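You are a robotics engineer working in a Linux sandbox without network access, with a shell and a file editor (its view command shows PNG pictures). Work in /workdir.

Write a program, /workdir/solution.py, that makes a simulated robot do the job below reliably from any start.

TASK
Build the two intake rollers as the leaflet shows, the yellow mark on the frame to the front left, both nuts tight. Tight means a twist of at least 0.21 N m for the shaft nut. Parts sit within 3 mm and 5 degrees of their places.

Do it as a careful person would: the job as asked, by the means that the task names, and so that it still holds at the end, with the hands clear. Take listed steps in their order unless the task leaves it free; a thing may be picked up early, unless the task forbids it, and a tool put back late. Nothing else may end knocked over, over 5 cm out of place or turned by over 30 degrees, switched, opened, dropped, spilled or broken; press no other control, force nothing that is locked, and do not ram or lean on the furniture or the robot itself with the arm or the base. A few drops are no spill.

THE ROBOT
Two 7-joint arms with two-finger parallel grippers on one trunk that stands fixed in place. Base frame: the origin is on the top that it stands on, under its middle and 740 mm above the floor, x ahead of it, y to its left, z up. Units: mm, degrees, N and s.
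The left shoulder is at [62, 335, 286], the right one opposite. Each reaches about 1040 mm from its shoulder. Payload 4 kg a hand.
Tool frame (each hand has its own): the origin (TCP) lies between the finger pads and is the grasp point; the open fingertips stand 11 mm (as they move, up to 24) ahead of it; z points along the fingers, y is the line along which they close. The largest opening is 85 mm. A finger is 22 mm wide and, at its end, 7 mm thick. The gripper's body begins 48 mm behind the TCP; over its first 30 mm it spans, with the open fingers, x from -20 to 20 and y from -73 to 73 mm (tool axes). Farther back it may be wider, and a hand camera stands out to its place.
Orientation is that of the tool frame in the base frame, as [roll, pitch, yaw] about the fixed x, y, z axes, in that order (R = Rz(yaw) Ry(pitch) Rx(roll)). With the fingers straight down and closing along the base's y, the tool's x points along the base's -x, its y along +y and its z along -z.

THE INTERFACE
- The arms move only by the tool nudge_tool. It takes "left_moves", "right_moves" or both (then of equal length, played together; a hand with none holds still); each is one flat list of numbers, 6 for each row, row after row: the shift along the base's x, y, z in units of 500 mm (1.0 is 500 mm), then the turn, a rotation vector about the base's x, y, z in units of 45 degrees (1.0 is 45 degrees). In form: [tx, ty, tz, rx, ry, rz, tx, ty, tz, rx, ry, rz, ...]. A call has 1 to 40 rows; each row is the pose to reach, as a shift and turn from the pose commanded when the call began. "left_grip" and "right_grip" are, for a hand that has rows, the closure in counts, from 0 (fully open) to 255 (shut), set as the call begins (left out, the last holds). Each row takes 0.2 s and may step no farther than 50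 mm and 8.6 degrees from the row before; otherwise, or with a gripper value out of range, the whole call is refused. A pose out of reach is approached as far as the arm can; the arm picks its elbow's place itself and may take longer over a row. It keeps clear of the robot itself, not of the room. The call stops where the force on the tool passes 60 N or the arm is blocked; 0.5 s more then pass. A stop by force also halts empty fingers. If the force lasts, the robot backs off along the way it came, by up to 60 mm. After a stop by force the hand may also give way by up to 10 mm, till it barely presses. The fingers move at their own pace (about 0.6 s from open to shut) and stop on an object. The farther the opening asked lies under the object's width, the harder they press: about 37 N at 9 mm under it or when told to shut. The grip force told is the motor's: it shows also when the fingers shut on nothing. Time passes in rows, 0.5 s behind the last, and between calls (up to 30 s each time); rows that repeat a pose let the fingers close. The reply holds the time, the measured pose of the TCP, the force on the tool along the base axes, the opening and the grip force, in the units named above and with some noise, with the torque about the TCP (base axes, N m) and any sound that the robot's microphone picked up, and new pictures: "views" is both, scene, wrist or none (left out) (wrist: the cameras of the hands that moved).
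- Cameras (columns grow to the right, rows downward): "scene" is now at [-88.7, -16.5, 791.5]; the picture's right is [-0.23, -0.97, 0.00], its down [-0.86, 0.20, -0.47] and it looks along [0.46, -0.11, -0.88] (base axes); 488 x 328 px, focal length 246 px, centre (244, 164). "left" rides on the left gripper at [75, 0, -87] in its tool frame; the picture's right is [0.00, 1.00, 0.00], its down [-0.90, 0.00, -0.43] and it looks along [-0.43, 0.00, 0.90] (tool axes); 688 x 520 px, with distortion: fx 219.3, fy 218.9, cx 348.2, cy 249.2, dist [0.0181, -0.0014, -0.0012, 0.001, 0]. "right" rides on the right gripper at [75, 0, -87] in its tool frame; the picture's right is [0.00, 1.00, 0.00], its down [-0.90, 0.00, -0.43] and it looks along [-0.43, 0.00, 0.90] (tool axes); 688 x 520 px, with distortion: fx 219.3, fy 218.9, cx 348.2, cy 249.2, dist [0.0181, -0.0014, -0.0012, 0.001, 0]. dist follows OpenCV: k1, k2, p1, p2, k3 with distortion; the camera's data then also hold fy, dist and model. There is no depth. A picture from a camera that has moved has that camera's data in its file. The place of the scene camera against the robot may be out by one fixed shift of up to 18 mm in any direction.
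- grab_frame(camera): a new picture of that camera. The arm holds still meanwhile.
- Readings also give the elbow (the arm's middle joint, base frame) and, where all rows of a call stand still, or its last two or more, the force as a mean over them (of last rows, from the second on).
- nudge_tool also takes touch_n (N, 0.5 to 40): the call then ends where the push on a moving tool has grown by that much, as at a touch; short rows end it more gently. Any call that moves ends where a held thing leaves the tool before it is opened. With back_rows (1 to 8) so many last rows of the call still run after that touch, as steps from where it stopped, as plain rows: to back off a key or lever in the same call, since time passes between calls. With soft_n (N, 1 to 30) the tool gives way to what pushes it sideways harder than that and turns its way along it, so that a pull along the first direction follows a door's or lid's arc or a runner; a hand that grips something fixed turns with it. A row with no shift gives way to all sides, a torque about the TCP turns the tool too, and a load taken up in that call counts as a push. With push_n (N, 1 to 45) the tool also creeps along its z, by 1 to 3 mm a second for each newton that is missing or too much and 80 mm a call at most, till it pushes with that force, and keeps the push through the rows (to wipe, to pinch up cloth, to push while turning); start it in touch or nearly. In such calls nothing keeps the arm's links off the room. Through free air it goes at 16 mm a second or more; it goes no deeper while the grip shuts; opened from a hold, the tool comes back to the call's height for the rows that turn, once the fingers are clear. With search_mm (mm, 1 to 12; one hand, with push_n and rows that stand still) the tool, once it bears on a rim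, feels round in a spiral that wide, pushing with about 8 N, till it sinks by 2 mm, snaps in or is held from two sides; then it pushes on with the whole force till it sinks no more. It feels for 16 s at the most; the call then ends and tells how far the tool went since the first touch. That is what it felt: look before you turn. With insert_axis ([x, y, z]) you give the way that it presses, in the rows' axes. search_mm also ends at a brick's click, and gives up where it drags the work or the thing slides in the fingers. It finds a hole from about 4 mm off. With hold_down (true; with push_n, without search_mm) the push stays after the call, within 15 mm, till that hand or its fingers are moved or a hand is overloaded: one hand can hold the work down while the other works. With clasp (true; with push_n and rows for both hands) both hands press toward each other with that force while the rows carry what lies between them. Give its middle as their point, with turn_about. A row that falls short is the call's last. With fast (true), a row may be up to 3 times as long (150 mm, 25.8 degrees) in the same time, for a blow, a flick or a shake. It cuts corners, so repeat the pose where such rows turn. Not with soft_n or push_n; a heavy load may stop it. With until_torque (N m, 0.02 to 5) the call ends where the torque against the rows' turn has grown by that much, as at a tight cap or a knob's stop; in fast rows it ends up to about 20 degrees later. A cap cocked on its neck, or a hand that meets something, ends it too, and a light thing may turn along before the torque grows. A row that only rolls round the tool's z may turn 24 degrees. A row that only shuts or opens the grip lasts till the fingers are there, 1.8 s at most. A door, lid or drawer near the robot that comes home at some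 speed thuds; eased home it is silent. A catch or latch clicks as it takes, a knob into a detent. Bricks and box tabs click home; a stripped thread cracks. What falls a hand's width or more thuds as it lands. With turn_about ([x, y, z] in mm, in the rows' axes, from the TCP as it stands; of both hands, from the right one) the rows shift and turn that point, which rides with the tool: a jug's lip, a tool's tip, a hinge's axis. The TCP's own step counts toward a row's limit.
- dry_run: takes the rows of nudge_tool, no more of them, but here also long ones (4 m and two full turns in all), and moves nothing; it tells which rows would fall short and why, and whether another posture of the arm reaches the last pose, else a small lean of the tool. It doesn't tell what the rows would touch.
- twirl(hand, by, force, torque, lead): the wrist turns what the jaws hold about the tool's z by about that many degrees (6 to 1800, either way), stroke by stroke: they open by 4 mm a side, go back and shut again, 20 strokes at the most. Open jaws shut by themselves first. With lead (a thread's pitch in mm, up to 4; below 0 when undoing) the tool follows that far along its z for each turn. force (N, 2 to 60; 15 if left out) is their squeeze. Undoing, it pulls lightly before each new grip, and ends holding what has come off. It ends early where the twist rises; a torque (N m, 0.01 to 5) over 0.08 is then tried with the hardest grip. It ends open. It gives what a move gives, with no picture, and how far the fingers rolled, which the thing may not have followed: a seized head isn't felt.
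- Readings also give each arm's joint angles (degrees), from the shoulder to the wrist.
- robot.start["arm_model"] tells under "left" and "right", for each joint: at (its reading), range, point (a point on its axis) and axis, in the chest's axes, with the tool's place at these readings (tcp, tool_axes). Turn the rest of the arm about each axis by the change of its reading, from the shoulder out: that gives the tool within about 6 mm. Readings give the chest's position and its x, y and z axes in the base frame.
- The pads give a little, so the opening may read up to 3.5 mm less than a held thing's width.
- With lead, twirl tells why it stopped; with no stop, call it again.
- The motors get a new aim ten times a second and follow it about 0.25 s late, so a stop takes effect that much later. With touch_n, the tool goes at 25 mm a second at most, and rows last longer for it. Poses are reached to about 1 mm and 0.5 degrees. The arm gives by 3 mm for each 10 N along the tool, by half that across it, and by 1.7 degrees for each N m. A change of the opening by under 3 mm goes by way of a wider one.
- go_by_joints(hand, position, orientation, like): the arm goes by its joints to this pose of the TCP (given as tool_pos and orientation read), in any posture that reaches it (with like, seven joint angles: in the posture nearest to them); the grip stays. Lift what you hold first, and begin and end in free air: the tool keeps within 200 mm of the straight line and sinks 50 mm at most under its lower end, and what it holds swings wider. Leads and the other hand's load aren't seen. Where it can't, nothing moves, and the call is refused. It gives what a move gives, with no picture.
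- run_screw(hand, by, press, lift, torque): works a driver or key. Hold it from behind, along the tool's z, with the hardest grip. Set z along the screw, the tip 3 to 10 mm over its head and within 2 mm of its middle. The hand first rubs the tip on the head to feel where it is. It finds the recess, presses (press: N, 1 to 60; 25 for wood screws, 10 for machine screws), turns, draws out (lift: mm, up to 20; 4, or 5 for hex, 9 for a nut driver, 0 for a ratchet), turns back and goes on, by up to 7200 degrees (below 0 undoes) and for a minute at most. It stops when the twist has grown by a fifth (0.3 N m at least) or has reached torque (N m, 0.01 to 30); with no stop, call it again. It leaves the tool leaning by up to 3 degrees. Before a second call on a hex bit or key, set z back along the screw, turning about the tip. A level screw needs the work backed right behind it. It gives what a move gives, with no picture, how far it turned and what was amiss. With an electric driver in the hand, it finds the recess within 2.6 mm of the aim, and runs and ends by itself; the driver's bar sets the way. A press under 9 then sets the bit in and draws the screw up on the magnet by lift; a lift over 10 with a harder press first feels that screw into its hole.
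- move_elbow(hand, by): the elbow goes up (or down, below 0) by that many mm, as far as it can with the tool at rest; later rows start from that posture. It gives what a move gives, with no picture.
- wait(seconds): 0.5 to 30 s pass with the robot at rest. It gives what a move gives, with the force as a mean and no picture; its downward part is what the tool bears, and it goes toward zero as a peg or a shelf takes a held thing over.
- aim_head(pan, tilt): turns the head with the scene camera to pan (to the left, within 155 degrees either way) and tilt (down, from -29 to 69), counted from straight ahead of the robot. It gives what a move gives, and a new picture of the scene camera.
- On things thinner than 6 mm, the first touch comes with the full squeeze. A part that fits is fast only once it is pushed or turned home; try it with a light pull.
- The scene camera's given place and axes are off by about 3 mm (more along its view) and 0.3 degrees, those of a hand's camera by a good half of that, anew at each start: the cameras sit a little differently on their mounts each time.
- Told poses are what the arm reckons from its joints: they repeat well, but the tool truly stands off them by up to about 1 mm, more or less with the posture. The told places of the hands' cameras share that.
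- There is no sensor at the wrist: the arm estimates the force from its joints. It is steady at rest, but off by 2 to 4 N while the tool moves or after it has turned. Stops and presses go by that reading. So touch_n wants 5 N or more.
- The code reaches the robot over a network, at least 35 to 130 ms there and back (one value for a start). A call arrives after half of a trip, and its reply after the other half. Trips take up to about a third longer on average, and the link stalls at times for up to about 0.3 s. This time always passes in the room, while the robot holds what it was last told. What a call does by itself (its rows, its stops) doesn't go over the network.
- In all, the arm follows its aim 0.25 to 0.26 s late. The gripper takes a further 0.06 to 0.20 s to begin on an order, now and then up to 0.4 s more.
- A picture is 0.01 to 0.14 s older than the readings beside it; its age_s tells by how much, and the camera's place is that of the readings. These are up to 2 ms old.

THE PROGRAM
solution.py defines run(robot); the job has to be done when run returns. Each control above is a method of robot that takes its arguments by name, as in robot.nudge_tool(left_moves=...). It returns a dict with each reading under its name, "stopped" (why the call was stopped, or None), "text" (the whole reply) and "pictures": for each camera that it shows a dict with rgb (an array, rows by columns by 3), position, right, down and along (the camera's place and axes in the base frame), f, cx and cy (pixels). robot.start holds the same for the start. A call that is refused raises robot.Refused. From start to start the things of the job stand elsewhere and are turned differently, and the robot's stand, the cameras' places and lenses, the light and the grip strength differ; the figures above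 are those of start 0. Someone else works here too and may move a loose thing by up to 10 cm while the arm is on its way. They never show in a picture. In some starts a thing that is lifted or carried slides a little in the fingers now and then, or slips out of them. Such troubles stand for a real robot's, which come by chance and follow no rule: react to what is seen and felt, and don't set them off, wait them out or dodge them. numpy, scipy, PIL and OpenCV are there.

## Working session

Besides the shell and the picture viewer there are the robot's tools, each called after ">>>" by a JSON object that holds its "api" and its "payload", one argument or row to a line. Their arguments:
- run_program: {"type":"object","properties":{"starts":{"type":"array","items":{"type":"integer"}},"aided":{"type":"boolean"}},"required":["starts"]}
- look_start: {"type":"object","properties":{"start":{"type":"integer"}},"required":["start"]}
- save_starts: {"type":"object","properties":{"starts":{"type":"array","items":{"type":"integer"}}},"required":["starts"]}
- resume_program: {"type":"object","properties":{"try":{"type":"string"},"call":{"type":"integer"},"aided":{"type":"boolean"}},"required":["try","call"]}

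Start 0 reads:
clock: 0.0
left_tool_pos: [452.9, 77.6, 321.1]
left_orientation: [180.0, 0.0, 179.8]
left_wrist_force: [0.0, 0.0, 0.0]
left_torque: [0.0, 0.0, 0.0]
left_opening: 85.2
left_grip_force: 0.1
left_joint angles: [21.1, 23.0, -17.8, 76.2, 6.9, 82.0, 141.7]
left_elbow: [214.0, 277.0, 674.1]
right_tool_pos: [523.3, -377.8, 289.0]
right_orientation: [180.0, 0.0, -180.0]
right_wrist_force: [0.0, 0.0, 0.0]
right_torque: [0.0, 0.0, 0.0]
right_opening: 85.2
right_grip_force: 0.1
right_joint angles: [32.6, 32.2, 65.4, 83.1, -29.2, 83.2, -147.2]
right_elbow: [258.1, -213.8, 639.0]
chest position: [-0.0, 0.1, 285.9]
chest axes: [[1.0, -0.0002, 0.0], [0.0002, 1.0, 0.0], [0.0, 0.0, 1.0]]
head pan, tilt: [-13.0, 61.7]
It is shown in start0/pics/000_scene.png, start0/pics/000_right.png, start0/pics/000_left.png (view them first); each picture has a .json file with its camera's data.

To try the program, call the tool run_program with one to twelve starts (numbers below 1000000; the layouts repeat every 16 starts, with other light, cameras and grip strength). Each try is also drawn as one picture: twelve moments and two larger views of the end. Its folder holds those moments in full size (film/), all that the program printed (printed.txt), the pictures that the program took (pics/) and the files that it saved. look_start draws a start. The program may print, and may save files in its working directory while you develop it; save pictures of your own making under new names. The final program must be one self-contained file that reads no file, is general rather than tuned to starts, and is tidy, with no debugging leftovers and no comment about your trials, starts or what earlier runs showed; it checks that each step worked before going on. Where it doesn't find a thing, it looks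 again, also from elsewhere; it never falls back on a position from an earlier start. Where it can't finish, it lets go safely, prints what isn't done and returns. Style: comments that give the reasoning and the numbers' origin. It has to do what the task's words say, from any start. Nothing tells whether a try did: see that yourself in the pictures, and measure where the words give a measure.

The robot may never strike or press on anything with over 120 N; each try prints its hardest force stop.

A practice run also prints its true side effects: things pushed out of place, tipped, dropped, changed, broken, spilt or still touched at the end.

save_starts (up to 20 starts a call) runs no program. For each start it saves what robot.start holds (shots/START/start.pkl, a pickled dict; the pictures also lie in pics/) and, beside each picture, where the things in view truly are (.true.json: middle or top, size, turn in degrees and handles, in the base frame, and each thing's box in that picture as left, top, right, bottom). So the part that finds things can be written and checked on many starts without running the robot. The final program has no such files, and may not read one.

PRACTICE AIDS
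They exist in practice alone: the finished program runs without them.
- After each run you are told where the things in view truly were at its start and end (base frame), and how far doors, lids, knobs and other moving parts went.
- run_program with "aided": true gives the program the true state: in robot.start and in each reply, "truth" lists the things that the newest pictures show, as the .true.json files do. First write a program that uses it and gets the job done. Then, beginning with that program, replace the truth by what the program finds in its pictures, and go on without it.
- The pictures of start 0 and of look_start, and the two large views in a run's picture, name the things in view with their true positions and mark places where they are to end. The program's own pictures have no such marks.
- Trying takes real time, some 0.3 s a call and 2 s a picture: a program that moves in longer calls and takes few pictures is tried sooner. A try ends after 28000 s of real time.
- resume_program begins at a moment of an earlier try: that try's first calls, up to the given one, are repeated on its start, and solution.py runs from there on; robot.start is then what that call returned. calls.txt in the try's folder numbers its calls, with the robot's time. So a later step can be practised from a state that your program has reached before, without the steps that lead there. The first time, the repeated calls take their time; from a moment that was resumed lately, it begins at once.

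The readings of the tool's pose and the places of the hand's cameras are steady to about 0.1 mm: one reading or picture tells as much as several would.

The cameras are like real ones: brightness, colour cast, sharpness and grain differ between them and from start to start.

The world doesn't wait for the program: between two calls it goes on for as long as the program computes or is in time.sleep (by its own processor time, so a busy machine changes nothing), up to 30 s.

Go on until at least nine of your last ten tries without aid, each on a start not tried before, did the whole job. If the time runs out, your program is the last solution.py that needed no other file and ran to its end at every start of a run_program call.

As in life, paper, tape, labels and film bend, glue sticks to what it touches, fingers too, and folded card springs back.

```bash
cd /workdir; ls -laR . | head -50; cat start0/pics/*.json; nproc; free -g
```

```text
.:
total 16
drwxr-xr-x  4 agent agent 4096 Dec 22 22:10 .
drwxr-xr-x 22 root  root  4096 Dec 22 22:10 ..
drwxr-xr-x  2 agent agent 4096 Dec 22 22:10 pics
drwxr-xr-x  3 agent agent 4096 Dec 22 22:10 start0

./pics:
total 8
drwxr-xr-x 2 agent agent 4096 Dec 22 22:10 .
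drwxr-xr-x 4 agent agent 4096 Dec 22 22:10 ..

./start0:
total 12
drwxr-xr-x 3 agent agent 4096 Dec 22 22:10 .
drwxr-xr-x 4 agent agent 4096 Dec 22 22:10 ..
drwxr-xr-x 2 agent agent 4096 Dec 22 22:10 pics

./start0/pics:
total 1256
drwxr-xr-x 2 agent agent   4096 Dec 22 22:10 .
drwxr-xr-x 3 agent agent   4096 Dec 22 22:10 ..
-rw-r--r-- 1 agent agent    271 Jan  1  1970 000_left.json
-rw-r--r-- 1 agent agent 476358 Jan  1  1970 000_left.png
-rw-r--r-- 1 agent agent    266 Jan  1  1970 000_right.json
-rw-r--r-- 1 agent agent 500402 Jan  1  1970 000_right.png
-rw-r--r-- 1 agent agent    196 Jan  1  1970 000_scene.json
-rw-r--r-- 1 agent agent 280695 Jan  1  1970 000_scene.png
{"position": [378.0, 77.7, 408.1], "right": [0.0028, 1.0, -0.0003], "down": [0.9036, -0.0024, 0.4284], "along": [0.4284, -0.0016, -0.9036], "f": 219.3, "cx": 348.2, "cy": 249.2, "fy": 218.9, "dist": [0.0181, -0.0014, -0.0012, 0.001, 0], "model": "radial", "age_s": 0.102}{"position": [448.4, -378.0, 376.0], "right": [-0.0005, 1.0, 0.001], "down": [0.9028, 0.0001, 0.43], "along": [0.43, 0.0011, -0.9028], "f": 219.3, "cx": 348.2, "cy": 249.2, "fy": 218.9, "dist": [0.0181, -0.0014, -0.0012, 0.001, 0], "model": "radial", "age_s": 0.098}{"position": [-88.7, -16.5, 791.5], "right": [-0.2253, -0.9743, 0.0], "down": [-0.8582, 0.1985, -0.4734], "along": [0.4613, -0.1067, -0.8808], "f": 245.7, "cx": 244.0, "cy": 164.0, "age_s": 0.116}2
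               total        used        free      shared  buff/cache   available
Mem:               3           0           3           0           0           3
Swap:              0           0           0
```

View /workdir/start0/pics/000_scene.png

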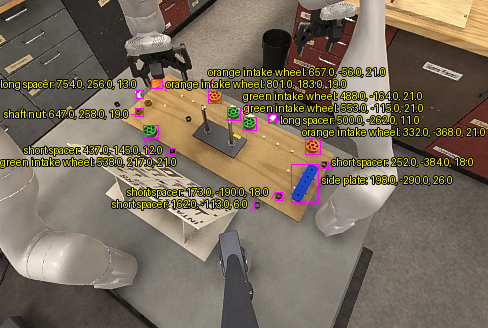

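View /workdir/start0/pics/000_right.png

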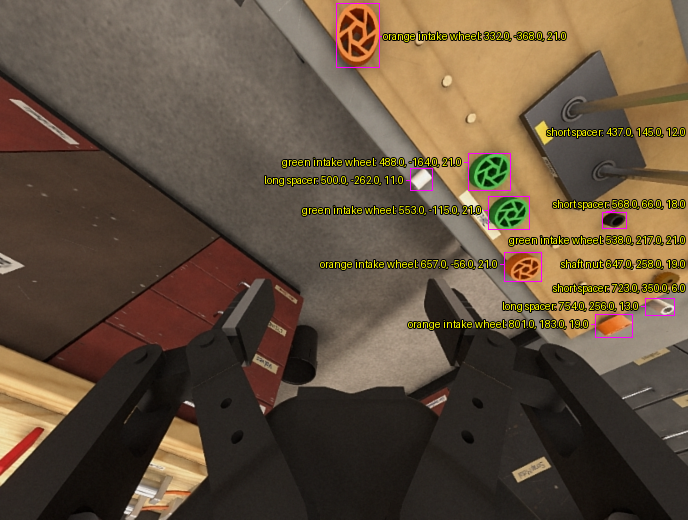

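View /workdir/start0/pics/000_left.png

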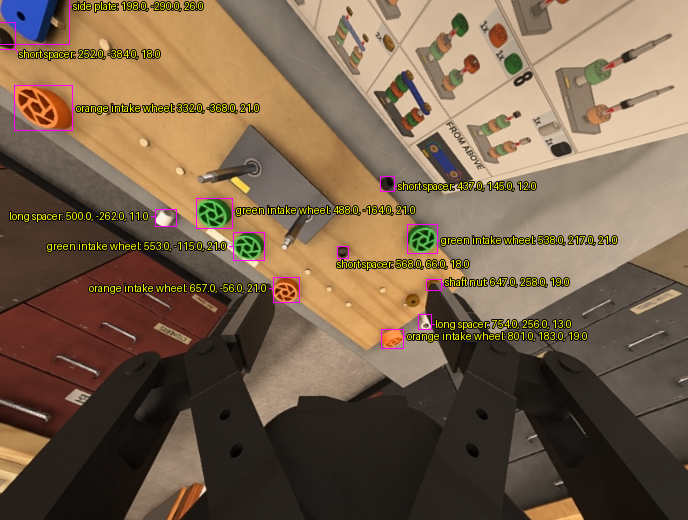

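>>> {"api": "save_starts", "payload": {
  "starts": [0,1,2,3,4,5,6,7,8,9,10,11,12,13,14,15]
}}

```text
shots/0: start.pkl, pics/000_scene.true.json, pics/000_right.true.json, pics/000_left.true.json
shots/1: start.pkl, pics/000_scene.true.json, pics/000_right.true.json, pics/000_left.true.json
shots/2: start.pkl, pics/000_scene.true.json, pics/000_right.true.json, pics/000_left.true.json
shots/3: start.pkl, pics/000_scene.true.json, pics/000_right.true.json, pics/000_left.true.json
shots/4: start.pkl, pics/000_scene.true.json, pics/000_right.true.json, pics/000_left.true.json
shots/5: start.pkl, pics/000_scene.true.json, pics/000_right.true.json, pics/000_left.true.json
shots/6: start.pkl, pics/000_scene.true.json, pics/000_right.true.json, pics/000_left.true.json
shots/7: start.pkl, pics/000_scene.true.json, pics/000_right.true.json, pics/000_left.true.json
shots/8: start.pkl, pics/000_scene.true.json, pics/000_right.true.json, pics/000_left.true.json
shots/9: start.pkl, pics/000_scene.true.json, pics/000_right.true.json, pics/000_left.true.json
shots/10: start.pkl, pics/000_scene.true.json, pics/000_right.true.json, pics/000_left.true.json
shots/11: start.pkl, pics/000_scene.true.json, pics/000_right.true.json, pics/000_left.true.json
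shots/12: start.pkl, pics/000_scene.true.json, pics/000_right.true.json, pics/000_left.true.json
shots/13: start.pkl, pics/000_scene.true.json, pics/000_right.true.json, pics/000_left.true.json
shots/14: start.pkl, pics/000_scene.true.json, pics/000_right.true.json, pics/000_left.true.json
shots/15: start.pkl, pics/000_scene.true.json, pics/000_right.true.json, pics/000_left.true.json
```

>>> {"api": "look_start", "payload": {
  "start": 1
}}

```text
clock: 0.0
left_tool_pos: [435.3, 327.1, 355.6]
left_orientation: [180.0, 0.2, -179.8]
left_wrist_force: [0.0, 0.0, 0.0]
left_torque: [0.0, 0.0, 0.0]
left_opening: 85.1
left_grip_force: 0.3
left_joint angles: [-53.0, 34.9, -93.8, 86.7, 35.0, 94.7, 141.6]
left_elbow: [192.0, 525.0, 634.9]
right_tool_pos: [372.3, -55.8, 304.0]
right_orientation: [179.9, 0.1, -180.0]
right_wrist_force: [0.0, 0.0, 0.0]
right_torque: [0.0, 0.0, 0.0]
right_opening: 85.1
right_grip_force: 0.0
right_joint angles: [32.8, 15.8, -10.9, 88.9, 3.0, 75.5, 135.8]
right_elbow: [158.0, -273.0, 691.1]
chest position: [-0.1, 0.0, 285.7]
chest axes: [[1.0, 0.0, 0.0], [0.0, 1.0, 0.0], [0.0, 0.0, 1.0]]
head pan, tilt: [20.7, 52.5]
pictures: runs/002_start1/pics/000_scene.png, runs/002_start1/pics/000_right.png, runs/002_start1/pics/000_left.png
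```

```bash
cd /workdir; ls shots/0/pics; for c in scene left right; do cat shots/0/pics/000_$c.true.json; echo; echo; done; python3 -c "
import pickle
s=pickle.load(open('shots/0/start.pkl','rb'))
for k,v in s.items():
    if k!='pictures': print(k, repr(v))
print(s['pictures'].keys(), s['pictures']['left'].keys())
"; python3 -c "import cv2, scipy, numpy, sys; print(cv2.__version__, scipy.__version__, numpy.__version__, sys.version)"; pip list 2>/dev/null
```

```text
000_left.json
000_left.png
000_left.true.json
000_right.json
000_right.png
000_right.true.json
000_scene.json
000_scene.png
000_scene.true.json
{"time_s": 0.0, "things": [{"name": "long spacer", "centre": [500.0, -262.0, 11.0], "size": [22.0, 22.0, 25.0], "yaw": 45.0, "tilt": 90, "foot_top_z": [-4.0, 26.0], "box": [268, 114, 276, 123]}, {"name": "green intake wheel", "centre": [553.0, -115.0, 21.0], "size": [51.0, 50.0, 19.0], "yaw": -72.0, "tilt": 0, "foot_top_z": [12.0, 31.0], "box": [227, 107, 240, 120]}, {"name": "short spacer", "centre": [162.0, -113.0, 6.0], "size": [22.0, 22.0, 13.0], "yaw": -4.0, "tilt": 0, "foot_top_z": [0.0, 13.0], "box": [254, 201, 261, 209]}, {"name": "orange intake wheel", "centre": [801.0, 183.0, 19.0], "size": [51.0, 50.0, 19.0], "yaw": -130.0, "tilt": 24, "foot_top_z": [-1.0, 39.0], "box": [151, 79, 162, 88]}, {"name": "short spacer", "centre": [437.0, 145.0, 12.0], "size": [22.0, 22.0, 13.0], "yaw": 51.0, "tilt": 45, "foot_top_z": [-1.0, 25.0], "box": [169, 148, 175, 154]}, {"name": "green intake wheel", "centre": [538.0, 217.0, 21.0], "size": [51.0, 50.0, 19.0], "yaw": -111.0, "tilt": 0, "foot_top_z": [12.0, 31.0], "box": [143, 125, 158, 138]}, {"name": "short spacer", "centre": [173.0, -190.0, 18.0], "size": [22.0, 22.0, 13.0], "yaw": -107.0, "tilt": 0, "foot_top_z": [12.0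, 24.0], "box": [275, 192, 282, 200]}, {"name": "short spacer", "centre": [568.0, 66.0, 18.0], "size": [22.0, 22.0, 13.0], "yaw": -87.0, "tilt": 0, "foot_top_z": [12.0, 24.0]}, {"name": "orange intake wheel", "centre": [332.0, -368.0, 21.0], "size": [51.0, 50.0, 19.0], "yaw": -171.0, "tilt": 0, "foot_top_z": [12.0, 31.0], "box": [305, 139, 320, 154]}, {"name": "short spacer", "centre": [252.0, -384.0, 18.0], "size": [22.0, 22.0, 13.0], "yaw": -139.0, "tilt": 0, "foot_top_z": [12.0, 24.0], "box": [321, 161, 328, 168]}, {"name": "green intake wheel", "centre": [488.0, -164.0, 21.0], "size": [51.0, 50.0, 19.0], "yaw": 68.0, "tilt": 0, "foot_top_z": [12.0, 31.0], "box": [243, 117, 256, 130]}, {"name": "short spacer", "centre": [723.0, 350.0, 6.0], "size": [22.0, 22.0, 13.0], "yaw": -34.0, "tilt": 0, "foot_top_z": [0.0, 13.0]}, {"name": "orange intake wheel", "centre": [657.0, -56.0, 21.0], "size": [51.0, 50.0, 19.0], "yaw": 144.0, "tilt": 0, "foot_top_z": [12.0, 31.0], "box": [208, 91, 221, 103]}, {"name": "long spacer", "centre": [754.0, 256.0, 13.0], "size": [22.0, 22.0, 25.0], "yaw": 97.0, "tilt": 0, "foot_top_z": [0.0, 25.0], "box": [136, 90, 143, 98]}, {"name": "side plate", "centre": [198.0, -290.0, 26.0], "size": [150.0, 38.0, 8.0], "yaw": 135.0, "tilt": 0, "foot_top_z": [22.0, 30.0], "box": [291, 164, 318, 202]}, {"name": "shaft nut", "centre": [647.0, 258.0, 19.0], "size": [30.0, 30.0, 14.0], "yaw": 45.0, "tilt": 0, "foot_top_z": [12.0, 26.0], "box": [135, 108, 143, 116]}]}

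{"time_s": 0.0, "things": [{"name": "long spacer", "centre": [500.0, -262.0, 11.0], "size": [22.0, 22.0, 25.0], "yaw": 45.0, "tilt": 90, "foot_top_z": [-4.0, 26.0], "box": [155, 209, 176, 226]}, {"name": "green intake wheel", "centre": [553.0, -115.0, 21.0], "size": [51.0, 50.0, 19.0], "yaw": -72.0, "tilt": 0, "foot_top_z": [12.0, 31.0], "box": [233, 232, 264, 260]}, {"name": "short spacer", "centre": [162.0, -113.0, 6.0], "size": [22.0, 22.0, 13.0], "yaw": -4.0, "tilt": 0, "foot_top_z": [0.0, 13.0]}, {"name": "orange intake wheel", "centre": [801.0, 183.0, 19.0], "size": [51.0, 50.0, 19.0], "yaw": -130.0, "tilt": 24, "foot_top_z": [-1.0, 39.0], "box": [381, 329, 403, 348]}, {"name": "short spacer", "centre": [437.0, 145.0, 12.0], "size": [22.0, 22.0, 13.0], "yaw": 51.0, "tilt": 45, "foot_top_z": [-1.0, 25.0], "box": [380, 176, 394, 191]}, {"name": "green intake wheel", "centre": [538.0, 217.0, 21.0], "size": [51.0, 50.0, 19.0], "yaw": -111.0, "tilt": 0, "foot_top_z": [12.0, 31.0], "box": [407, 224, 437, 253]}, {"name": "short spacer", "centre": [173.0, -190.0, 18.0], "size": [22.0, 22.0, 13.0], "yaw": -107.0, "tilt": 0, "foot_top_z": [12.0, 24.0]}, {"name": "short spacer", "centre": [568.0, 66.0, 18.0], "size": [22.0, 22.0, 13.0], "yaw": -87.0, "tilt": 0, "foot_top_z": [12.0, 24.0], "box": [337, 246, 348, 258]}, {"name": "orange intake wheel", "centre": [332.0, -368.0, 21.0], "size": [51.0, 50.0, 19.0], "yaw": -171.0, "tilt": 0, "foot_top_z": [12.0, 31.0], "box": [14, 85, 72, 130]}, {"name": "short spacer", "centre": [252.0, -384.0, 18.0], "size": [22.0, 22.0, 13.0], "yaw": -139.0, "tilt": 0, "foot_top_z": [12.0, 24.0], "box": [-21, 22, 15, 49]}, {"name": "green intake wheel", "centre": [488.0, -164.0, 21.0], "size": [51.0, 50.0, 19.0], "yaw": 68.0, "tilt": 0, "foot_top_z":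 [12.0, 31.0], "box": [196, 198, 232, 228]}, {"name": "short spacer", "centre": [723.0, 350.0, 6.0], "size": [22.0, 22.0, 13.0], "yaw": -34.0, "tilt": 0, "foot_top_z": [0.0, 13.0]}, {"name": "orange intake wheel", "centre": [657.0, -56.0, 21.0], "size": [51.0, 50.0, 19.0], "yaw": 144.0, "tilt": 0, "foot_top_z": [12.0, 31.0], "box": [273, 277, 299, 302]}, {"name": "long spacer", "centre": [754.0, 256.0, 13.0], "size": [22.0, 22.0, 25.0], "yaw": 97.0, "tilt": 0, "foot_top_z": [0.0, 25.0], "box": [418, 314, 431, 329]}, {"name": "side plate", "centre": [198.0, -290.0, 26.0], "size": [150.0, 38.0, 8.0], "yaw": 135.0, "tilt": 0, "foot_top_z": [22.0, 30.0], "box": [-1, -33, 69, 44]}, {"name": "shaft nut", "centre": [647.0, 258.0, 19.0], "size": [30.0, 30.0, 14.0], "yaw": 45.0, "tilt": 0, "foot_top_z": [12.0, 26.0], "box": [426, 279, 441, 290]}]}

{"time_s": 0.0, "things": [{"name": "long spacer", "centre": [500.0, -262.0, 11.0], "size": [22.0, 22.0, 25.0], "yaw": 45.0, "tilt": 90, "foot_top_z": [-4.0, 26.0], "box": [410, 168, 432, 190]}, {"name": "green intake wheel", "centre": [553.0, -115.0, 21.0], "size": [51.0, 50.0, 19.0], "yaw": -72.0, "tilt": 0, "foot_top_z": [12.0, 31.0], "box": [488, 196, 529, 229]}, {"name": "short spacer", "centre": [162.0, -113.0, 6.0], "size": [22.0, 22.0, 13.0], "yaw": -4.0, "tilt": 0, "foot_top_z": [0.0, 13.0]}, {"name": "orange intake wheel", "centre": [801.0, 183.0, 19.0], "size": [51.0, 50.0, 19.0], "yaw": -130.0, "tilt": 24, "foot_top_z": [-1.0, 39.0], "box": [595, 314, 632, 337]}, {"name": "short spacer", "centre": [437.0, 145.0, 12.0], "size": [22.0, 22.0, 13.0], "yaw": 51.0, "tilt": 45, "foot_top_z": [-1.0, 25.0], "box": [705, 119, 724, 140]}, {"name": "green intake wheel", "centre": [538.0, 217.0, 21.0], "size": [51.0, 50.0, 19.0], "yaw":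 -111.0, "tilt": 0, "foot_top_z": [12.0, 31.0], "box": [696, 189, 723, 219]}, {"name": "short spacer", "centre": [173.0, -190.0, 18.0], "size": [22.0, 22.0, 13.0], "yaw": -107.0, "tilt": 0, "foot_top_z": [12.0, 24.0]}, {"name": "short spacer", "centre": [568.0, 66.0, 18.0], "size": [22.0, 22.0, 13.0], "yaw": -87.0, "tilt": 0, "foot_top_z": [12.0, 24.0], "box": [602, 212, 626, 228]}, {"name": "orange intake wheel", "centre": [332.0, -368.0, 21.0], "size": [51.0, 50.0, 19.0], "yaw": -171.0, "tilt": 0, "foot_top_z": [12.0, 31.0], "box": [336, 3, 379, 67]}, {"name": "short spacer", "centre": [252.0, -384.0, 18.0], "size": [22.0, 22.0, 13.0], "yaw": -139.0, "tilt": 0, "foot_top_z": [12.0, 24.0]}, {"name": "green intake wheel", "centre": [488.0, -164.0, 21.0], "size": [51.0, 50.0, 19.0], "yaw": 68.0, "tilt": 0, "foot_top_z": [12.0, 31.0], "box": [468, 153, 510, 190]}, {"name": "short spacer", "centre": [723.0, 350.0, 6.0], "size": [22.0, 22.0, 13.0], "yaw": -34.0, "tilt": 0, "foot_top_z": [0.0, 13.0], "box": [703, 286, 722, 298]}, {"name": "orange intake wheel", "centre": [657.0, -56.0, 21.0], "size": [51.0, 50.0, 19.0], "yaw": 144.0, "tilt": 0, "foot_top_z": [12.0, 31.0], "box": [504, 252, 541, 281]}, {"name": "long spacer", "centre": [754.0, 256.0, 13.0], "size": [22.0, 22.0, 25.0], "yaw": 97.0, "tilt": 0, "foot_top_z": [0.0, 25.0], "box": [645, 298, 674, 315]}, {"name": "side plate", "centre": [198.0, -290.0, 26.0], "size": [150.0, 38.0, 8.0], "yaw": 135.0, "tilt": 0, "foot_top_z": [22.0, 30.0]}, {"name": "shaft nut", "centre": [647.0, 258.0, 19.0], "size": [30.0, 30.0, 14.0], "yaw": 45.0, "tilt": 0, "foot_top_z": [12.0, 26.0], "box": [688, 253, 719, 270]}]}

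stopped None
text 'clock: 0.0\nleft_tool_pos: [452.9, 77.6, 321.1]\nleft_orientation: [180.0, 0.0, 179.8]\nleft_wrist_force: [0.0, 0.0, 0.0]\nleft_torque: [0.0, 0.0, 0.0]\nleft_opening: 85.2\nleft_grip_force: 0.1\nleft_joint angles: [21.1, 23.0, -17.8, 76.2, 6.9, 82.0, 141.7]\nleft_elbow: [214.0, 277.0, 674.1]\nright_tool_pos: [523.3, -377.8, 289.0]\nright_orientation: [180.0, 0.0, -180.0]\nright_wrist_force: [0.0, 0.0, 0.0]\nright_torque: [0.0, 0.0, 0.0]\nright_opening: 85.2\nright_grip_force: 0.1\nright_joint angles: [32.6, 32.2, 65.4, 83.1, -29.2, 83.2, -147.2]\nright_elbow: [258.1, -213.8, 639.0]\nchest position: [-0.0, 0.1, 285.9]\nchest axes: [[1.0, -0.0002, 0.0], [0.0002, 1.0, 0.0], [0.0, 0.0, 1.0]]\nhead pan, tilt: [-13.0, 61.7]'
clock 0.0
left_tool_pos [452.9, 77.6, 321.1]
left_orientation [180.0, 0.0, 179.8]
left_wrist_force [0.0, 0.0, 0.0]
left_torque [0.0, 0.0, 0.0]
left_opening 85.2
left_grip_force 0.1
left_joint angles [21.1, 23.0, -17.8, 76.2, 6.9, 82.0, 141.7]
left_elbow [214.0, 277.0, 674.1]
right_tool_pos [523.3, -377.8, 289.0]
right_orientation [180.0, 0.0, -180.0]
right_wrist_force [0.0, 0.0, 0.0]
right_torque [0.0, 0.0, 0.0]
right_opening 85.2
right_grip_force 0.1
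right_joint angles [32.6, 32.2, 65.4, 83.1, -29.2, 83.2, -147.2]
right_elbow [258.1, -213.8, 639.0]
chest position [-0.0, 0.1, 285.9]
chest axes [[1.0, -0.0002, 0.0], [0.0002, 1.0, 0.0], [0.0, 0.0, 1.0]]
head pan, tilt [-13.0, 61.7]
arm_model {'left': {'at': [21.07, 22.96, -17.76, 76.16, 6.85, 81.95, 141.68], 'range': [[-175.0, 175.0], [-126.0, 126.0], [-175.0, 175.0], [2.0, 145.0], [-175.0, 175.0], [-117.0, 117.0], [-175.0, 175.0]], 'point': [[60.0, 330.0, -128.3], [61.9, 335.0, 0.0], [140.8, 311.5, 193.8], [213.5, 276.9, 388.2], [371.2, 143.5, 359.7], [453.2, 78.1, 344.9], [453.0, 77.9, 177.4]], 'axis': [[0.0, 0.0, -1.0], [0.3595, 0.9331, 0.0], [0.364, -0.1402, 0.9208], [0.6045, 0.7877, -0.119], [0.7751, -0.6161, -0.1404], [0.6221, 0.7829, -0.0008], [-0.0008, -0.0004, -1.0]], 'slides': [False, False, False, False, False, False, False], 'tcp': [452.9, 77.8, 35.4], 'tool_axes': [[-1.0, 0.0026, 0.0008], [0.0026, 1.0, -0.0004], [-0.0008, -0.0004, -1.0]]}, 'right': {'at': [32.63, 32.16, 65.39, 83.12, -29.22, 83.17, -147.2], 'range': [[-175.0, 175.0], [-126.0, 126.0], [-175.0, 175.0], [2.0, 145.0], [-175.0, 175.0], [-117.0, 117.0], [-175.0, 175.0]], 'point': [[60.0, -330.0, -128.3], [62.9, -334.5, 0.0], [160.7, -279.5, 178.1], [257.7, -214.2, 353.1], [434.4, -321.3, 325.3], [523.0, -378.0, 312.7], [523.2, -377.8, 145.3]], 'axis': [[0.0, 0.0, 1.0], [-0.5392, 0.8422, 0.0], [-0.4483, -0.287, -0.8465], [0.4236, 0.7657, -0.484], [-0.8351, 0.5371, 0.1187], [0.541, 0.841, 0.0008], [-0.0006, -0.0006, 1.0]], 'slides': [False, False, False, False, False, False, False], 'tcp': [523.3, -377.7, 3.2], 'tool_axes': [[-1.0, -0.0008, -0.0006], [-0.0008, 1.0, 0.0006], [0.0006, 0.0006, -1.0]]}}
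dict_keys(['scene', 'right', 'left']) dict_keys(['position', 'right', 'down', 'along', 'f', 'cx', 'cy', 'fy', 'dist', 'model', 'age_s', 'rgb'])
4.12.0 1.16.1 2.3.5 3.13.15 (main, Aug  5 2026, 12:25:43) [GCC 15.3.0]
```

View /workdir/runs/002_start1/pics/000_scene.png

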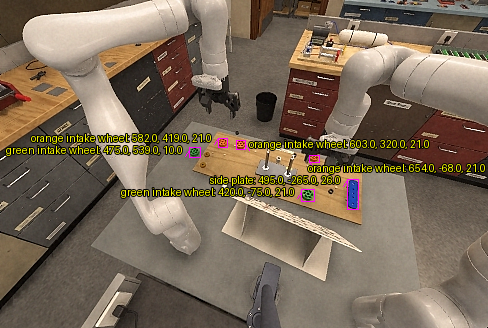

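View /workdir/runs/002_start1/pics/000_left.png

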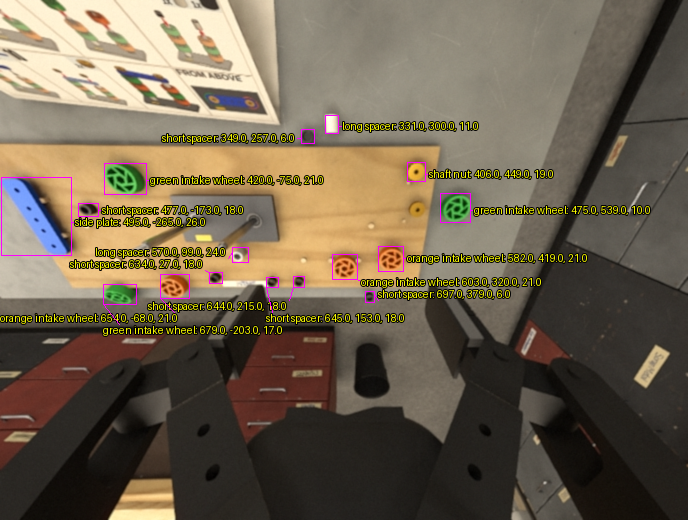

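View /workdir/runs/002_start1/pics/000_right.png

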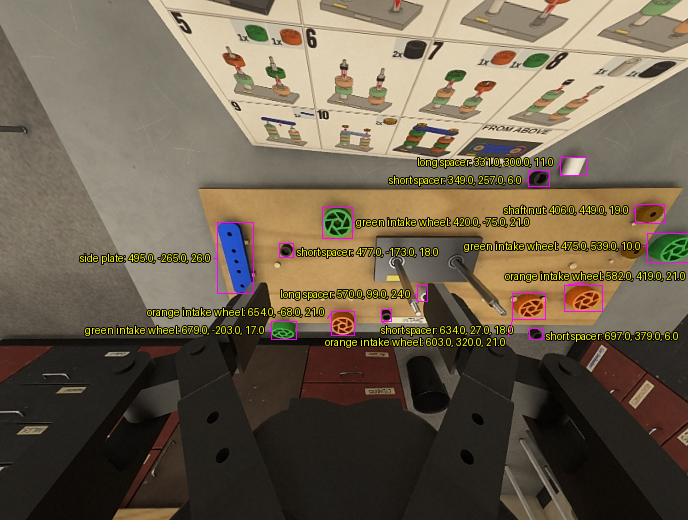

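```bash
cd /workdir; mkdir -p dev; cat > dev/overview.py <<'E'
import pickle, json, numpy as np, cv2
ims=[]
for i in range(16):
    s=pickle.load(open(f'shots/{i}/start.pkl','rb'))
    im=s['pictures']['scene']['rgb'][:,:,::-1].copy()
    cv2.putText(im,str(i),(5,20),0,0.7,(0,255,255),2)
    ims.append(im)
    th={}
    for c in ['scene','left','right']:
        for t in json.load(open(f'shots/{i}/pics/000_{c}.true.json'))['things']:
            th[(t['name'],tuple(t['centre']))]=t
    print('==',i,s['left_tool_pos'],s['right_tool_pos'],s['head pan, tilt'],s['pictures']['scene']['position'],s['pictures']['scene']['f'], s['pictures']['left']['f'], len(th))
    print('; '.join(f"{k[0].replace(' intake wheel','').replace(' spacer','')} {[int(x) for x in t['centre']]} t{t['tilt']}" for k,t in sorted(th.items())))
for k in range(2):
    cv2.imwrite(f'dev/ov{k}.png',np.vstack([np.hstack(ims[k*8+r*3:k*8+r*3+3] if r<2 else ims[k*8+6:k*8+8]+[ims[0]*0]) for r in range(3)]))
E
python3 dev/overview.py
```

```text
== 0 [452.9, 77.6, 321.1] [523.3, -377.8, 289.0] [-13.0, 61.7] [-88.7 -16.5 791.5] 245.7 219.3 16
green [488, -164, 21] t0; green [538, 217, 21] t0; green [553, -115, 21] t0; long [500, -262, 11] t90; long [754, 256, 13] t0; orange [332, -368, 21] t0; orange [657, -56, 21] t0; orange [801, 183, 19] t24; shaft nut [647, 258, 19] t0; short [162, -113, 6] t0; short [173, -190, 18] t0; short [252, -384, 18] t0; short [437, 145, 12] t45; short [568, 66, 18] t0; short [723, 350, 6] t0; side plate [198, -290, 26] t0
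== 1 [435.3, 327.1, 355.6] [372.3, -55.8, 304.0] [20.7, 52.5] [-80.   30.3 804.4] 193.6 219.3 16
green [420, -75, 21] t0; green [475, 539, 10] t0; green [679, -203, 17] t19; long [331, 300, 11] t90; long [570, 99, 24] t0; orange [582, 419, 21] t0; orange [603, 320, 21] t0; orange [654, -68, 21] t0; shaft nut [406, 449, 19] t0; short [349, 257, 6] t0; short [477, -173, 18] t0; short [634, 27, 18] t0; short [644, 215, 18] t0; short [645, 153, 18] t0; short [697, 379, 6] t180; side plate [495, -265, 26] t0
== 2 [427.8, 458.1, 331.9] [456.5, -52.1, 276.6] [18.7, 48.9] [-74.9  28.8 809.8] 185.8 219.3 16
green [377, -175, 21] t0; green [398, 322, 21] t0; green [518, -78, 21] t0; long [323, 438, 13] t0; long [466, -324, 13] t0; orange [390, 533, 10] t0; orange [625, -2, 21] t0; orange [675, 395, 18] t21; shaft nut [417, 457, 19] t0; short [450, 213, 18] t0; short [534, 319, 18] t0; short [549, 227, 18] t0; short [560, -322, 11] t90; short [674, -110, 12] t41; short [679, 228, 6] t0; side plate [495, -265, 26] t0
== 3 [484.6, 398.0, 361.5] [374.2, -37.8, 282.9] [6.3, 53.7] [-76.5   9.3 802.5] 230.8 219.3 16
green [320, 374, 10] t0; green [420, -75, 21] t0; green [632, -234, 21] t0; long [632, 219, 24] t0; long [679, -60, 13] t0; orange [464, 270, 21] t0; orange [469, -361, 10] t0; orange [556, 374, 21] t0; shaft nut [425, 440, 19] t0; short [317, 527, 6] t0; short [351, 445, 6] t0; short [550, -170, 18] t0; short [570, 152, 18] t0; short [581, 84, 18] t0; short [639, 115, 18] t0; side plate [495, -265, 26] t0
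== 4 [363.4, 96.6, 350.7] [457.4, -293.8, 262.1] [-14.0, 57.9] [-83.7 -19.  796.6] 252.0 219.3 16
green [161, -112, 16] t15; green [329, -330, 21] t0; green [804, 53, 16] t17; long [141, -294, 13] t0; long [599, 210, 24] t0; orange [431, -296, 21] t0; orange [586, -134, 21] t0; orange [759, 329, 10] t0; shaft nut [682, 293, 19] t0; short [141, -255, 11] t90; short [281, -233, 18] t0; short [613, 93, 18] t0; short [619, 260, 18] t0; short [651, -64, 18] t0; short [731, -39, 6] t180; side plate [233, -255, 26] t0
== 5 [415.7, 195.9, 264.1] [362.4, -99.1, 347.8] [4.0, 58.4] [-82.3   5.5 795.9] 220.4 219.3 16
green [166, -129, 19] t24; green [556, 216, 21] t0; green [655, -32, 21] t0; long [418, -139, 24] t0; long [709, 276, 24] t0; orange [337, -155, 21] t0; orange [611, 83, 21] t0; orange [796, 213, 21] t0; shaft nut [682, 320, 19] t0; short [261, -127, 18] t0; short [412, -334, 6] t0; short [481, -120, 18] t0; short [554, 350, 6] t0; short [738, 360, 6] t0; short [800, 83, 18] t0; side plate [233, -255, 26] t0
== 6 [438.2, 139.3, 326.3] [417.5, -192.4, 270.5] [-4.1, 57.1] [-80.6  -5.7 797.7] 236.4 219.3 16
green [228, -85, 21] t0; green [431, -279, 21] t0; green [708, 40, 21] t0; long [356, -205, 24] t0; long [607, -67, 24] t0; orange [151, -301, 10] t0; orange [545, -105, 21] t0; orange [834, 167, 21] t0; shaft nut [682, 293, 19] t0; short [314, -243, 18] t0; short [351, -286, 18] t0; short [477, 138, 18] t0; short [565, -46, 18] t0; short [611, 96, 18] t0; short [623, 306, 18] t0; side plate [233, -255, 26] t0
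== 7 [456.9, 349.8, 299.6] [447.4, -107.5, 282.6] [15.3, 53.7] [-78.9  22.2 802.5] 225.4 219.3 16
green [350, -185, 17] t18; green [505, -102, 21] t0; green [672, 333, 19] t23; long [576, 391, 24] t0; long [644, 43, 24] t0; orange [384, 232, 21] t0; orange [655, -240, 21] t0; orange [670, 223, 20] t26; shaft nut [443, 458, 19] t0; short [326, 392, 6] t0; short [534, 510, 6] t0; short [555, 286, 18] t0; short [594, 159, 18] t0; short [611, -357, 6] t0; short [646, -39, 18] t0; side plate [495, -265, 26] t0
== 8 [438.3, 137.8, 298.4] [472.6, -267.7, 279.7] [-22.4, 59.7] [-89.6 -29.  794.2] 182.2 219.3 16
green [385, 151, 21] t0; green [391, -376, 21] t0; green [661, -430, 21] t0; long [379, 268, 24] t0; long [650, -229, 24] t0; orange [512, 75, 21] t0; orange [541, -315, 21] t0; orange [660, 50, 21] t0; shaft nut [425, 240, 19] t0; short [390, -13, 18] t0; short [565, 264, 18] t0; short [620, -121, 18] t0; short [636, 154, 18] t0; short [639, -174, 18] t0; short [676, -26, 6] t0; side plate [495, -465, 26] t0
== 9 [435.2, 148.2, 290.4] [420.0, -186.6, 361.4] [-3.3, 57.7] [-81.3  -4.6 796.9] 186.2 219.3 16
green [266, -68, 21] t0; green [556, -169, 21] t0; green [738, 363, 10] t0; long [418, -195, 24] t0; long [658, 134, 24] t0; orange [303, -181, 21] t0; orange [616, 340, 16] t15; orange [627, -62, 21] t0; shaft nut [702, 288, 19] t0; short [157, -151, 18] t0; short [325, -318, 18] t0; short [455, -300, 11] t90; short [460, 145, 18] t0; short [711, 199, 18] t0; short [762, 51, 18] t0; side plate [233, -255, 26] t0
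== 10 [436.2, 146.0, 266.9] [505.0, -201.1, 287.3] [-4.5, 58.3] [-82.3  -6.  796. ] 248.6 219.3 16
green [296, -185, 21] t0; green [546, 172, 21] t0; green [593, -126, 21] t0; long [371, -323, 24] t0; long [814, 129, 24] t0; orange [469, -272, 18] t22; orange [632, 116, 21] t0; orange [753, 13, 18] t23; shaft nut [682, 293, 19] t0; short [132, 22, 6] t0; short [520, -108, 18] t0; short [589, 306, 6] t0; short [618, -64, 18] t0; short [683, -9, 18] t0; short [806, 184, 18] t0; side plate [233, -255, 26] t0
== 11 [425.6, 174.5, 344.6] [403.6, -220.1, 359.2] [-0.2, 58.7] [-8.250e+01 -3.000e-01  7.956e+02] 188.6 219.3 16
green [194, -309, 16] t15; green [250, -67, 21] t0; green [587, 141, 21] t0; long [330, -292, 24] t0; long [735, 333, 13] t0; orange [531, -215, 17] t19; orange [583, -34, 21] t0; orange [724, 66, 21] t0; shaft nut [682, 293, 19] t0; short [140, -253, 6] t0; short [438, -265, 18] t0; short [505, -150, 18] t0; short [675, 4, 18] t0; short [695, -62, 11] t90; short [733, -16, 6] t0; side plate [233, -255, 26] t0
== 12 [426.9, 171.0, 306.9] [397.6, -230.4, 362.1] [-8.0, 56.2] [-80.  -11.2 798.9] 234.6 219.3 16
green [165, -312, 10] t0; green [251, -131, 21] t0; green [644, 373, 15] t14; long [450, -264, 24] t0; long [460, 147, 24] t0; orange [506, -118, 21] t0; orange [675, 131, 21] t0; orange [807, 90, 21] t0; shaft nut [682, 293, 19] t0; short [234, -349, 11] t90; short [337, -167, 18] t0; short [540, -214, 11] t90; short [572, -35, 18] t0; short [617, -85, 18] t0; short [739, 25, 18] t0; side plate [233, -255, 26] t0
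== 13 [434.7, 326.0, 322.5] [455.8, -61.0, 262.5] [8.7, 52.9] [-75.9  12.9 803.7] 219.1 219.3 16
green [382, -119, 21] t0; green [421, 282, 21] t0; green [502, -334, 15] t14; long [531, -122, 24] t0; long [590, 290, 24] t0; orange [655, 419, 21] t0; orange [663, -101, 21] t0; orange [671, 334, 19] t25; shaft nut [425, 440, 19] t0; shaft nut [477, 456, 19] t0; short [355, 433, 12] t41; short [431, 530, 6] t0; short [522, 534, 6] t0; short [598, 129, 18] t0; short [643, 3, 18] t0; side plate [495, -265, 26] t0
== 14 [432.9, 155.4, 283.1] [374.1, -268.2, 354.1] [-5.7, 53.0] [-75.4  -8.5 803.7] 235.2 219.3 16
green [359, -369, 19] t25; green [450, -345, 21] t0; green [650, 157, 21] t0; long [569, 4, 24] t0; long [688, -336, 13] t0; orange [455, 42, 21] t0; orange [659, -42, 21] t0; orange [675, -273, 18] t21; shaft nut [444, 223, 19] t0; short [395, 313, 11] t90; short [402, -21, 18] t0; short [564, 310, 6] t0; short [597, -129, 18] t0; short [598, -227, 18] t0; short [658, -396, 18] t0; side plate [495, -465, 26] t0
== 15 [464.4, 282.1, 317.9] [444.7, -117.0, 274.5] [10.4, 48.7] [-71.4  16.2 810.1] 226.5 219.3 16
green [423, 314, 21] t0; green [513, -64, 21] t0; green [630, -53, 21] t0; long [330, 352, 13] t0; long [486, -357, 13] t0; orange [671, 147, 19] t24; orange [674, -163, 18] t22; orange [676, 351, 18] t20; shaft nut [425, 440, 19] t0; short [440, 499, 12] t42; short [489, -209, 18] t0; short [510, 313, 18] t0; short [559, 362, 18] t0; short [612, -215, 18] t0; short [629, 30, 18] t0; side plate [495, -265, 26] t0
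```

View /workdir/dev/ov0.png

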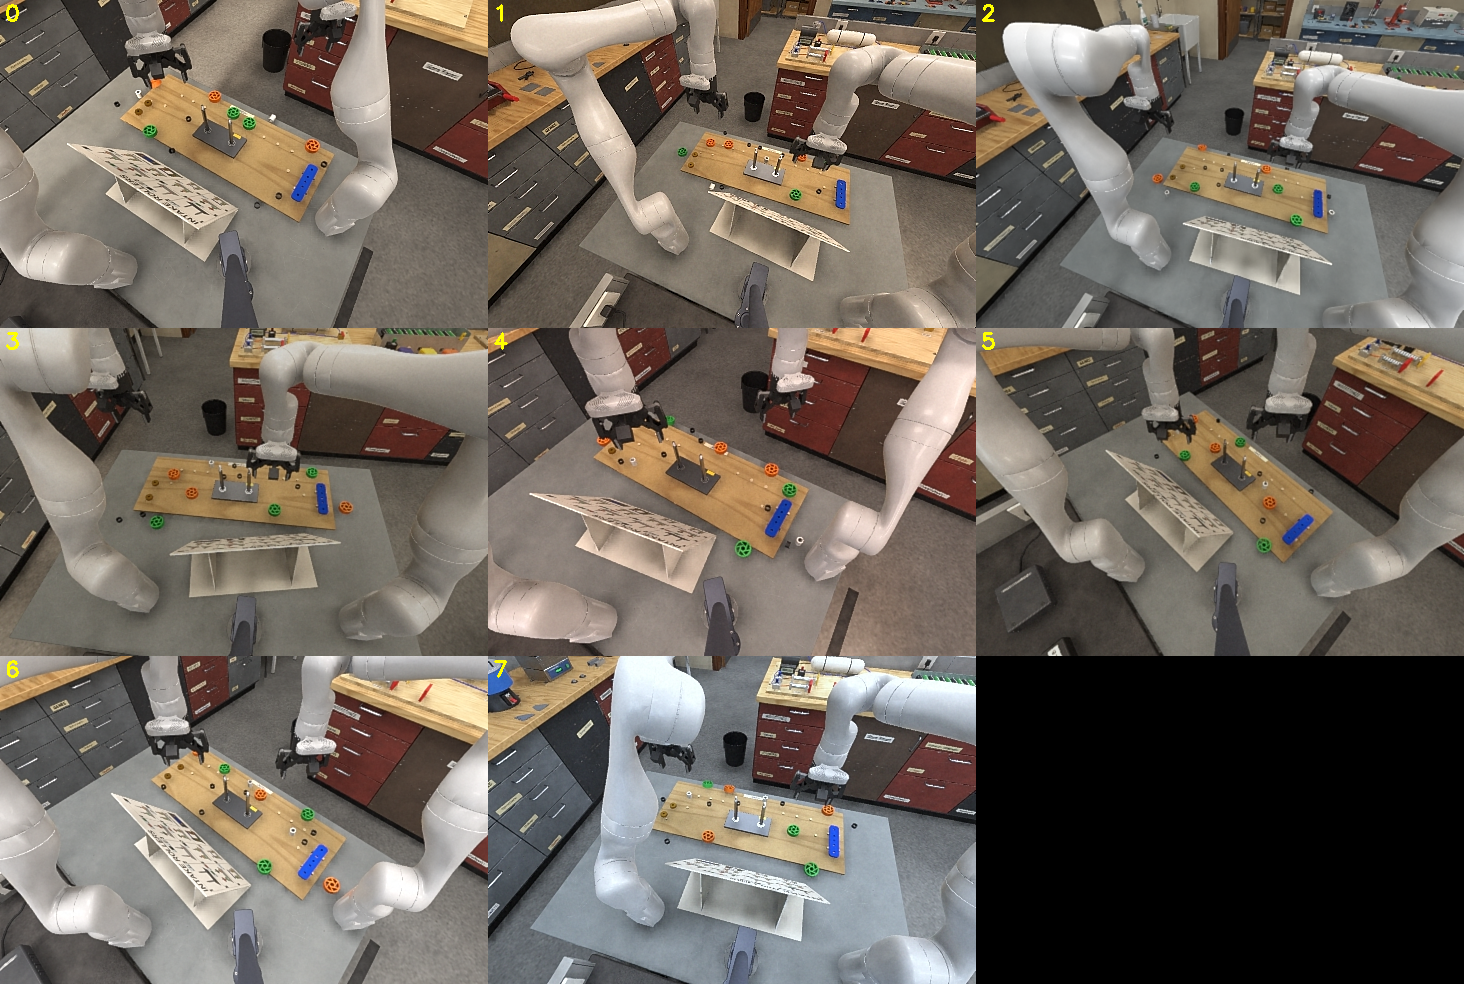

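View /workdir/dev/ov1.png

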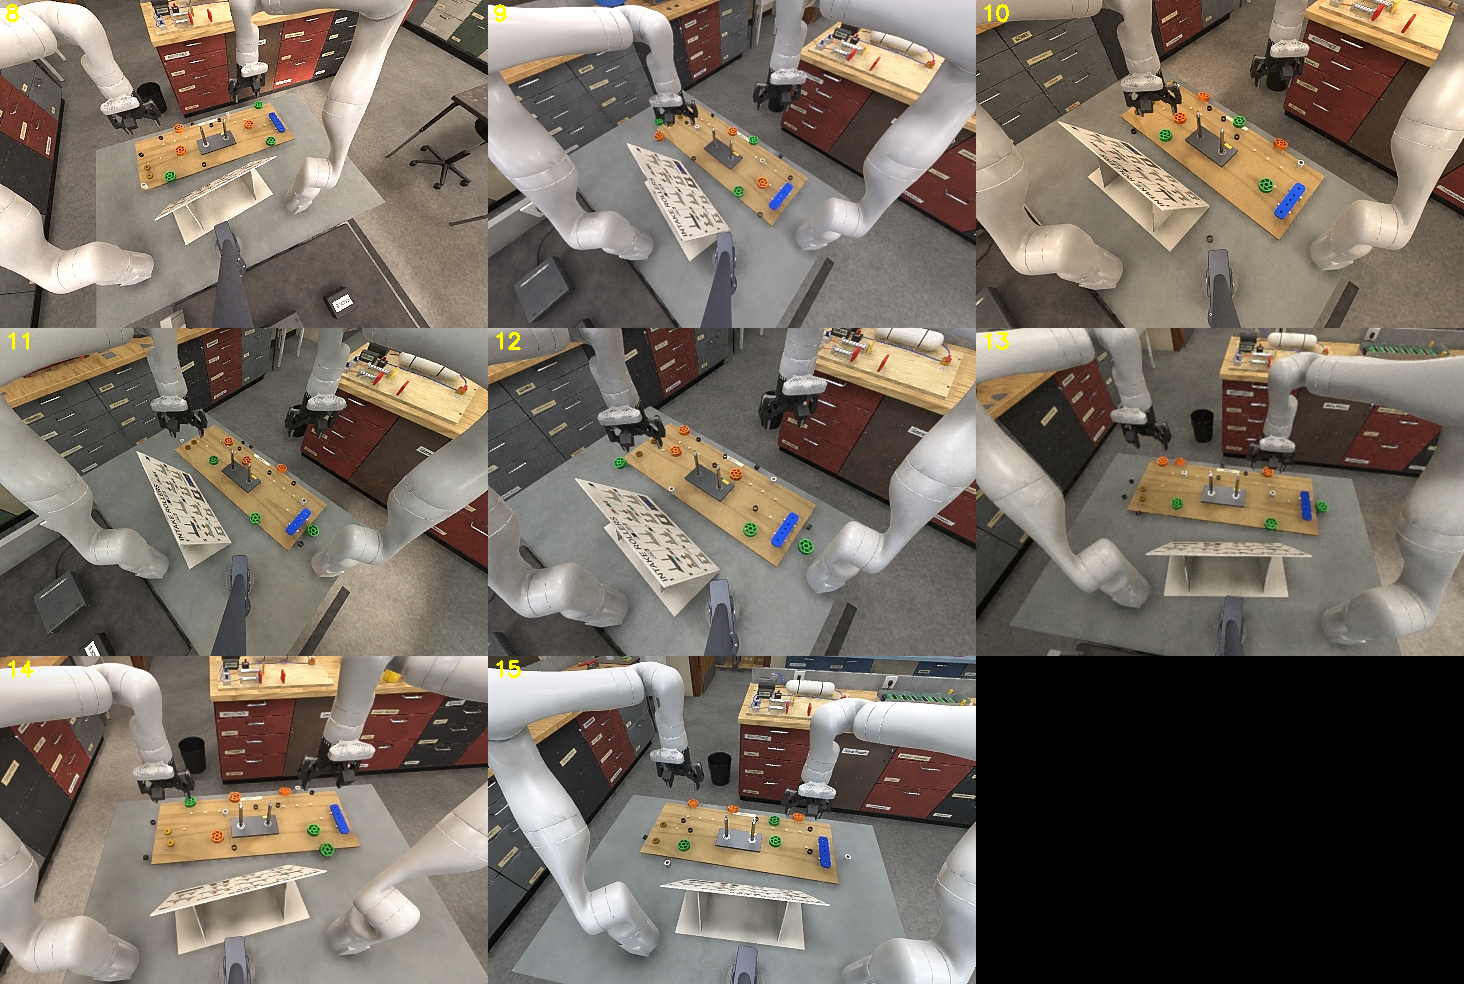

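```bash
cd /workdir; cat > dev/ov2.py <<'E'
import pickle, json, numpy as np, cv2
ims=[]
for i,c in [(4,'left'),(5,'right'),(8,'left'),(3,'right')]:
    s=pickle.load(open(f'shots/{i}/start.pkl','rb'))
    im=s['pictures'][c]['rgb'][:,:,::-1].copy()
    cv2.putText(im,str(i),(5,20),0,0.7,(0,255,255),2)
    ims.append(im[:380])
cv2.imwrite(f'dev/a.png',np.vstack([np.hstack(ims[:2]),np.hstack(ims[2:])]))
E
python3 dev/ov2.py
```

```text
(no output)
```

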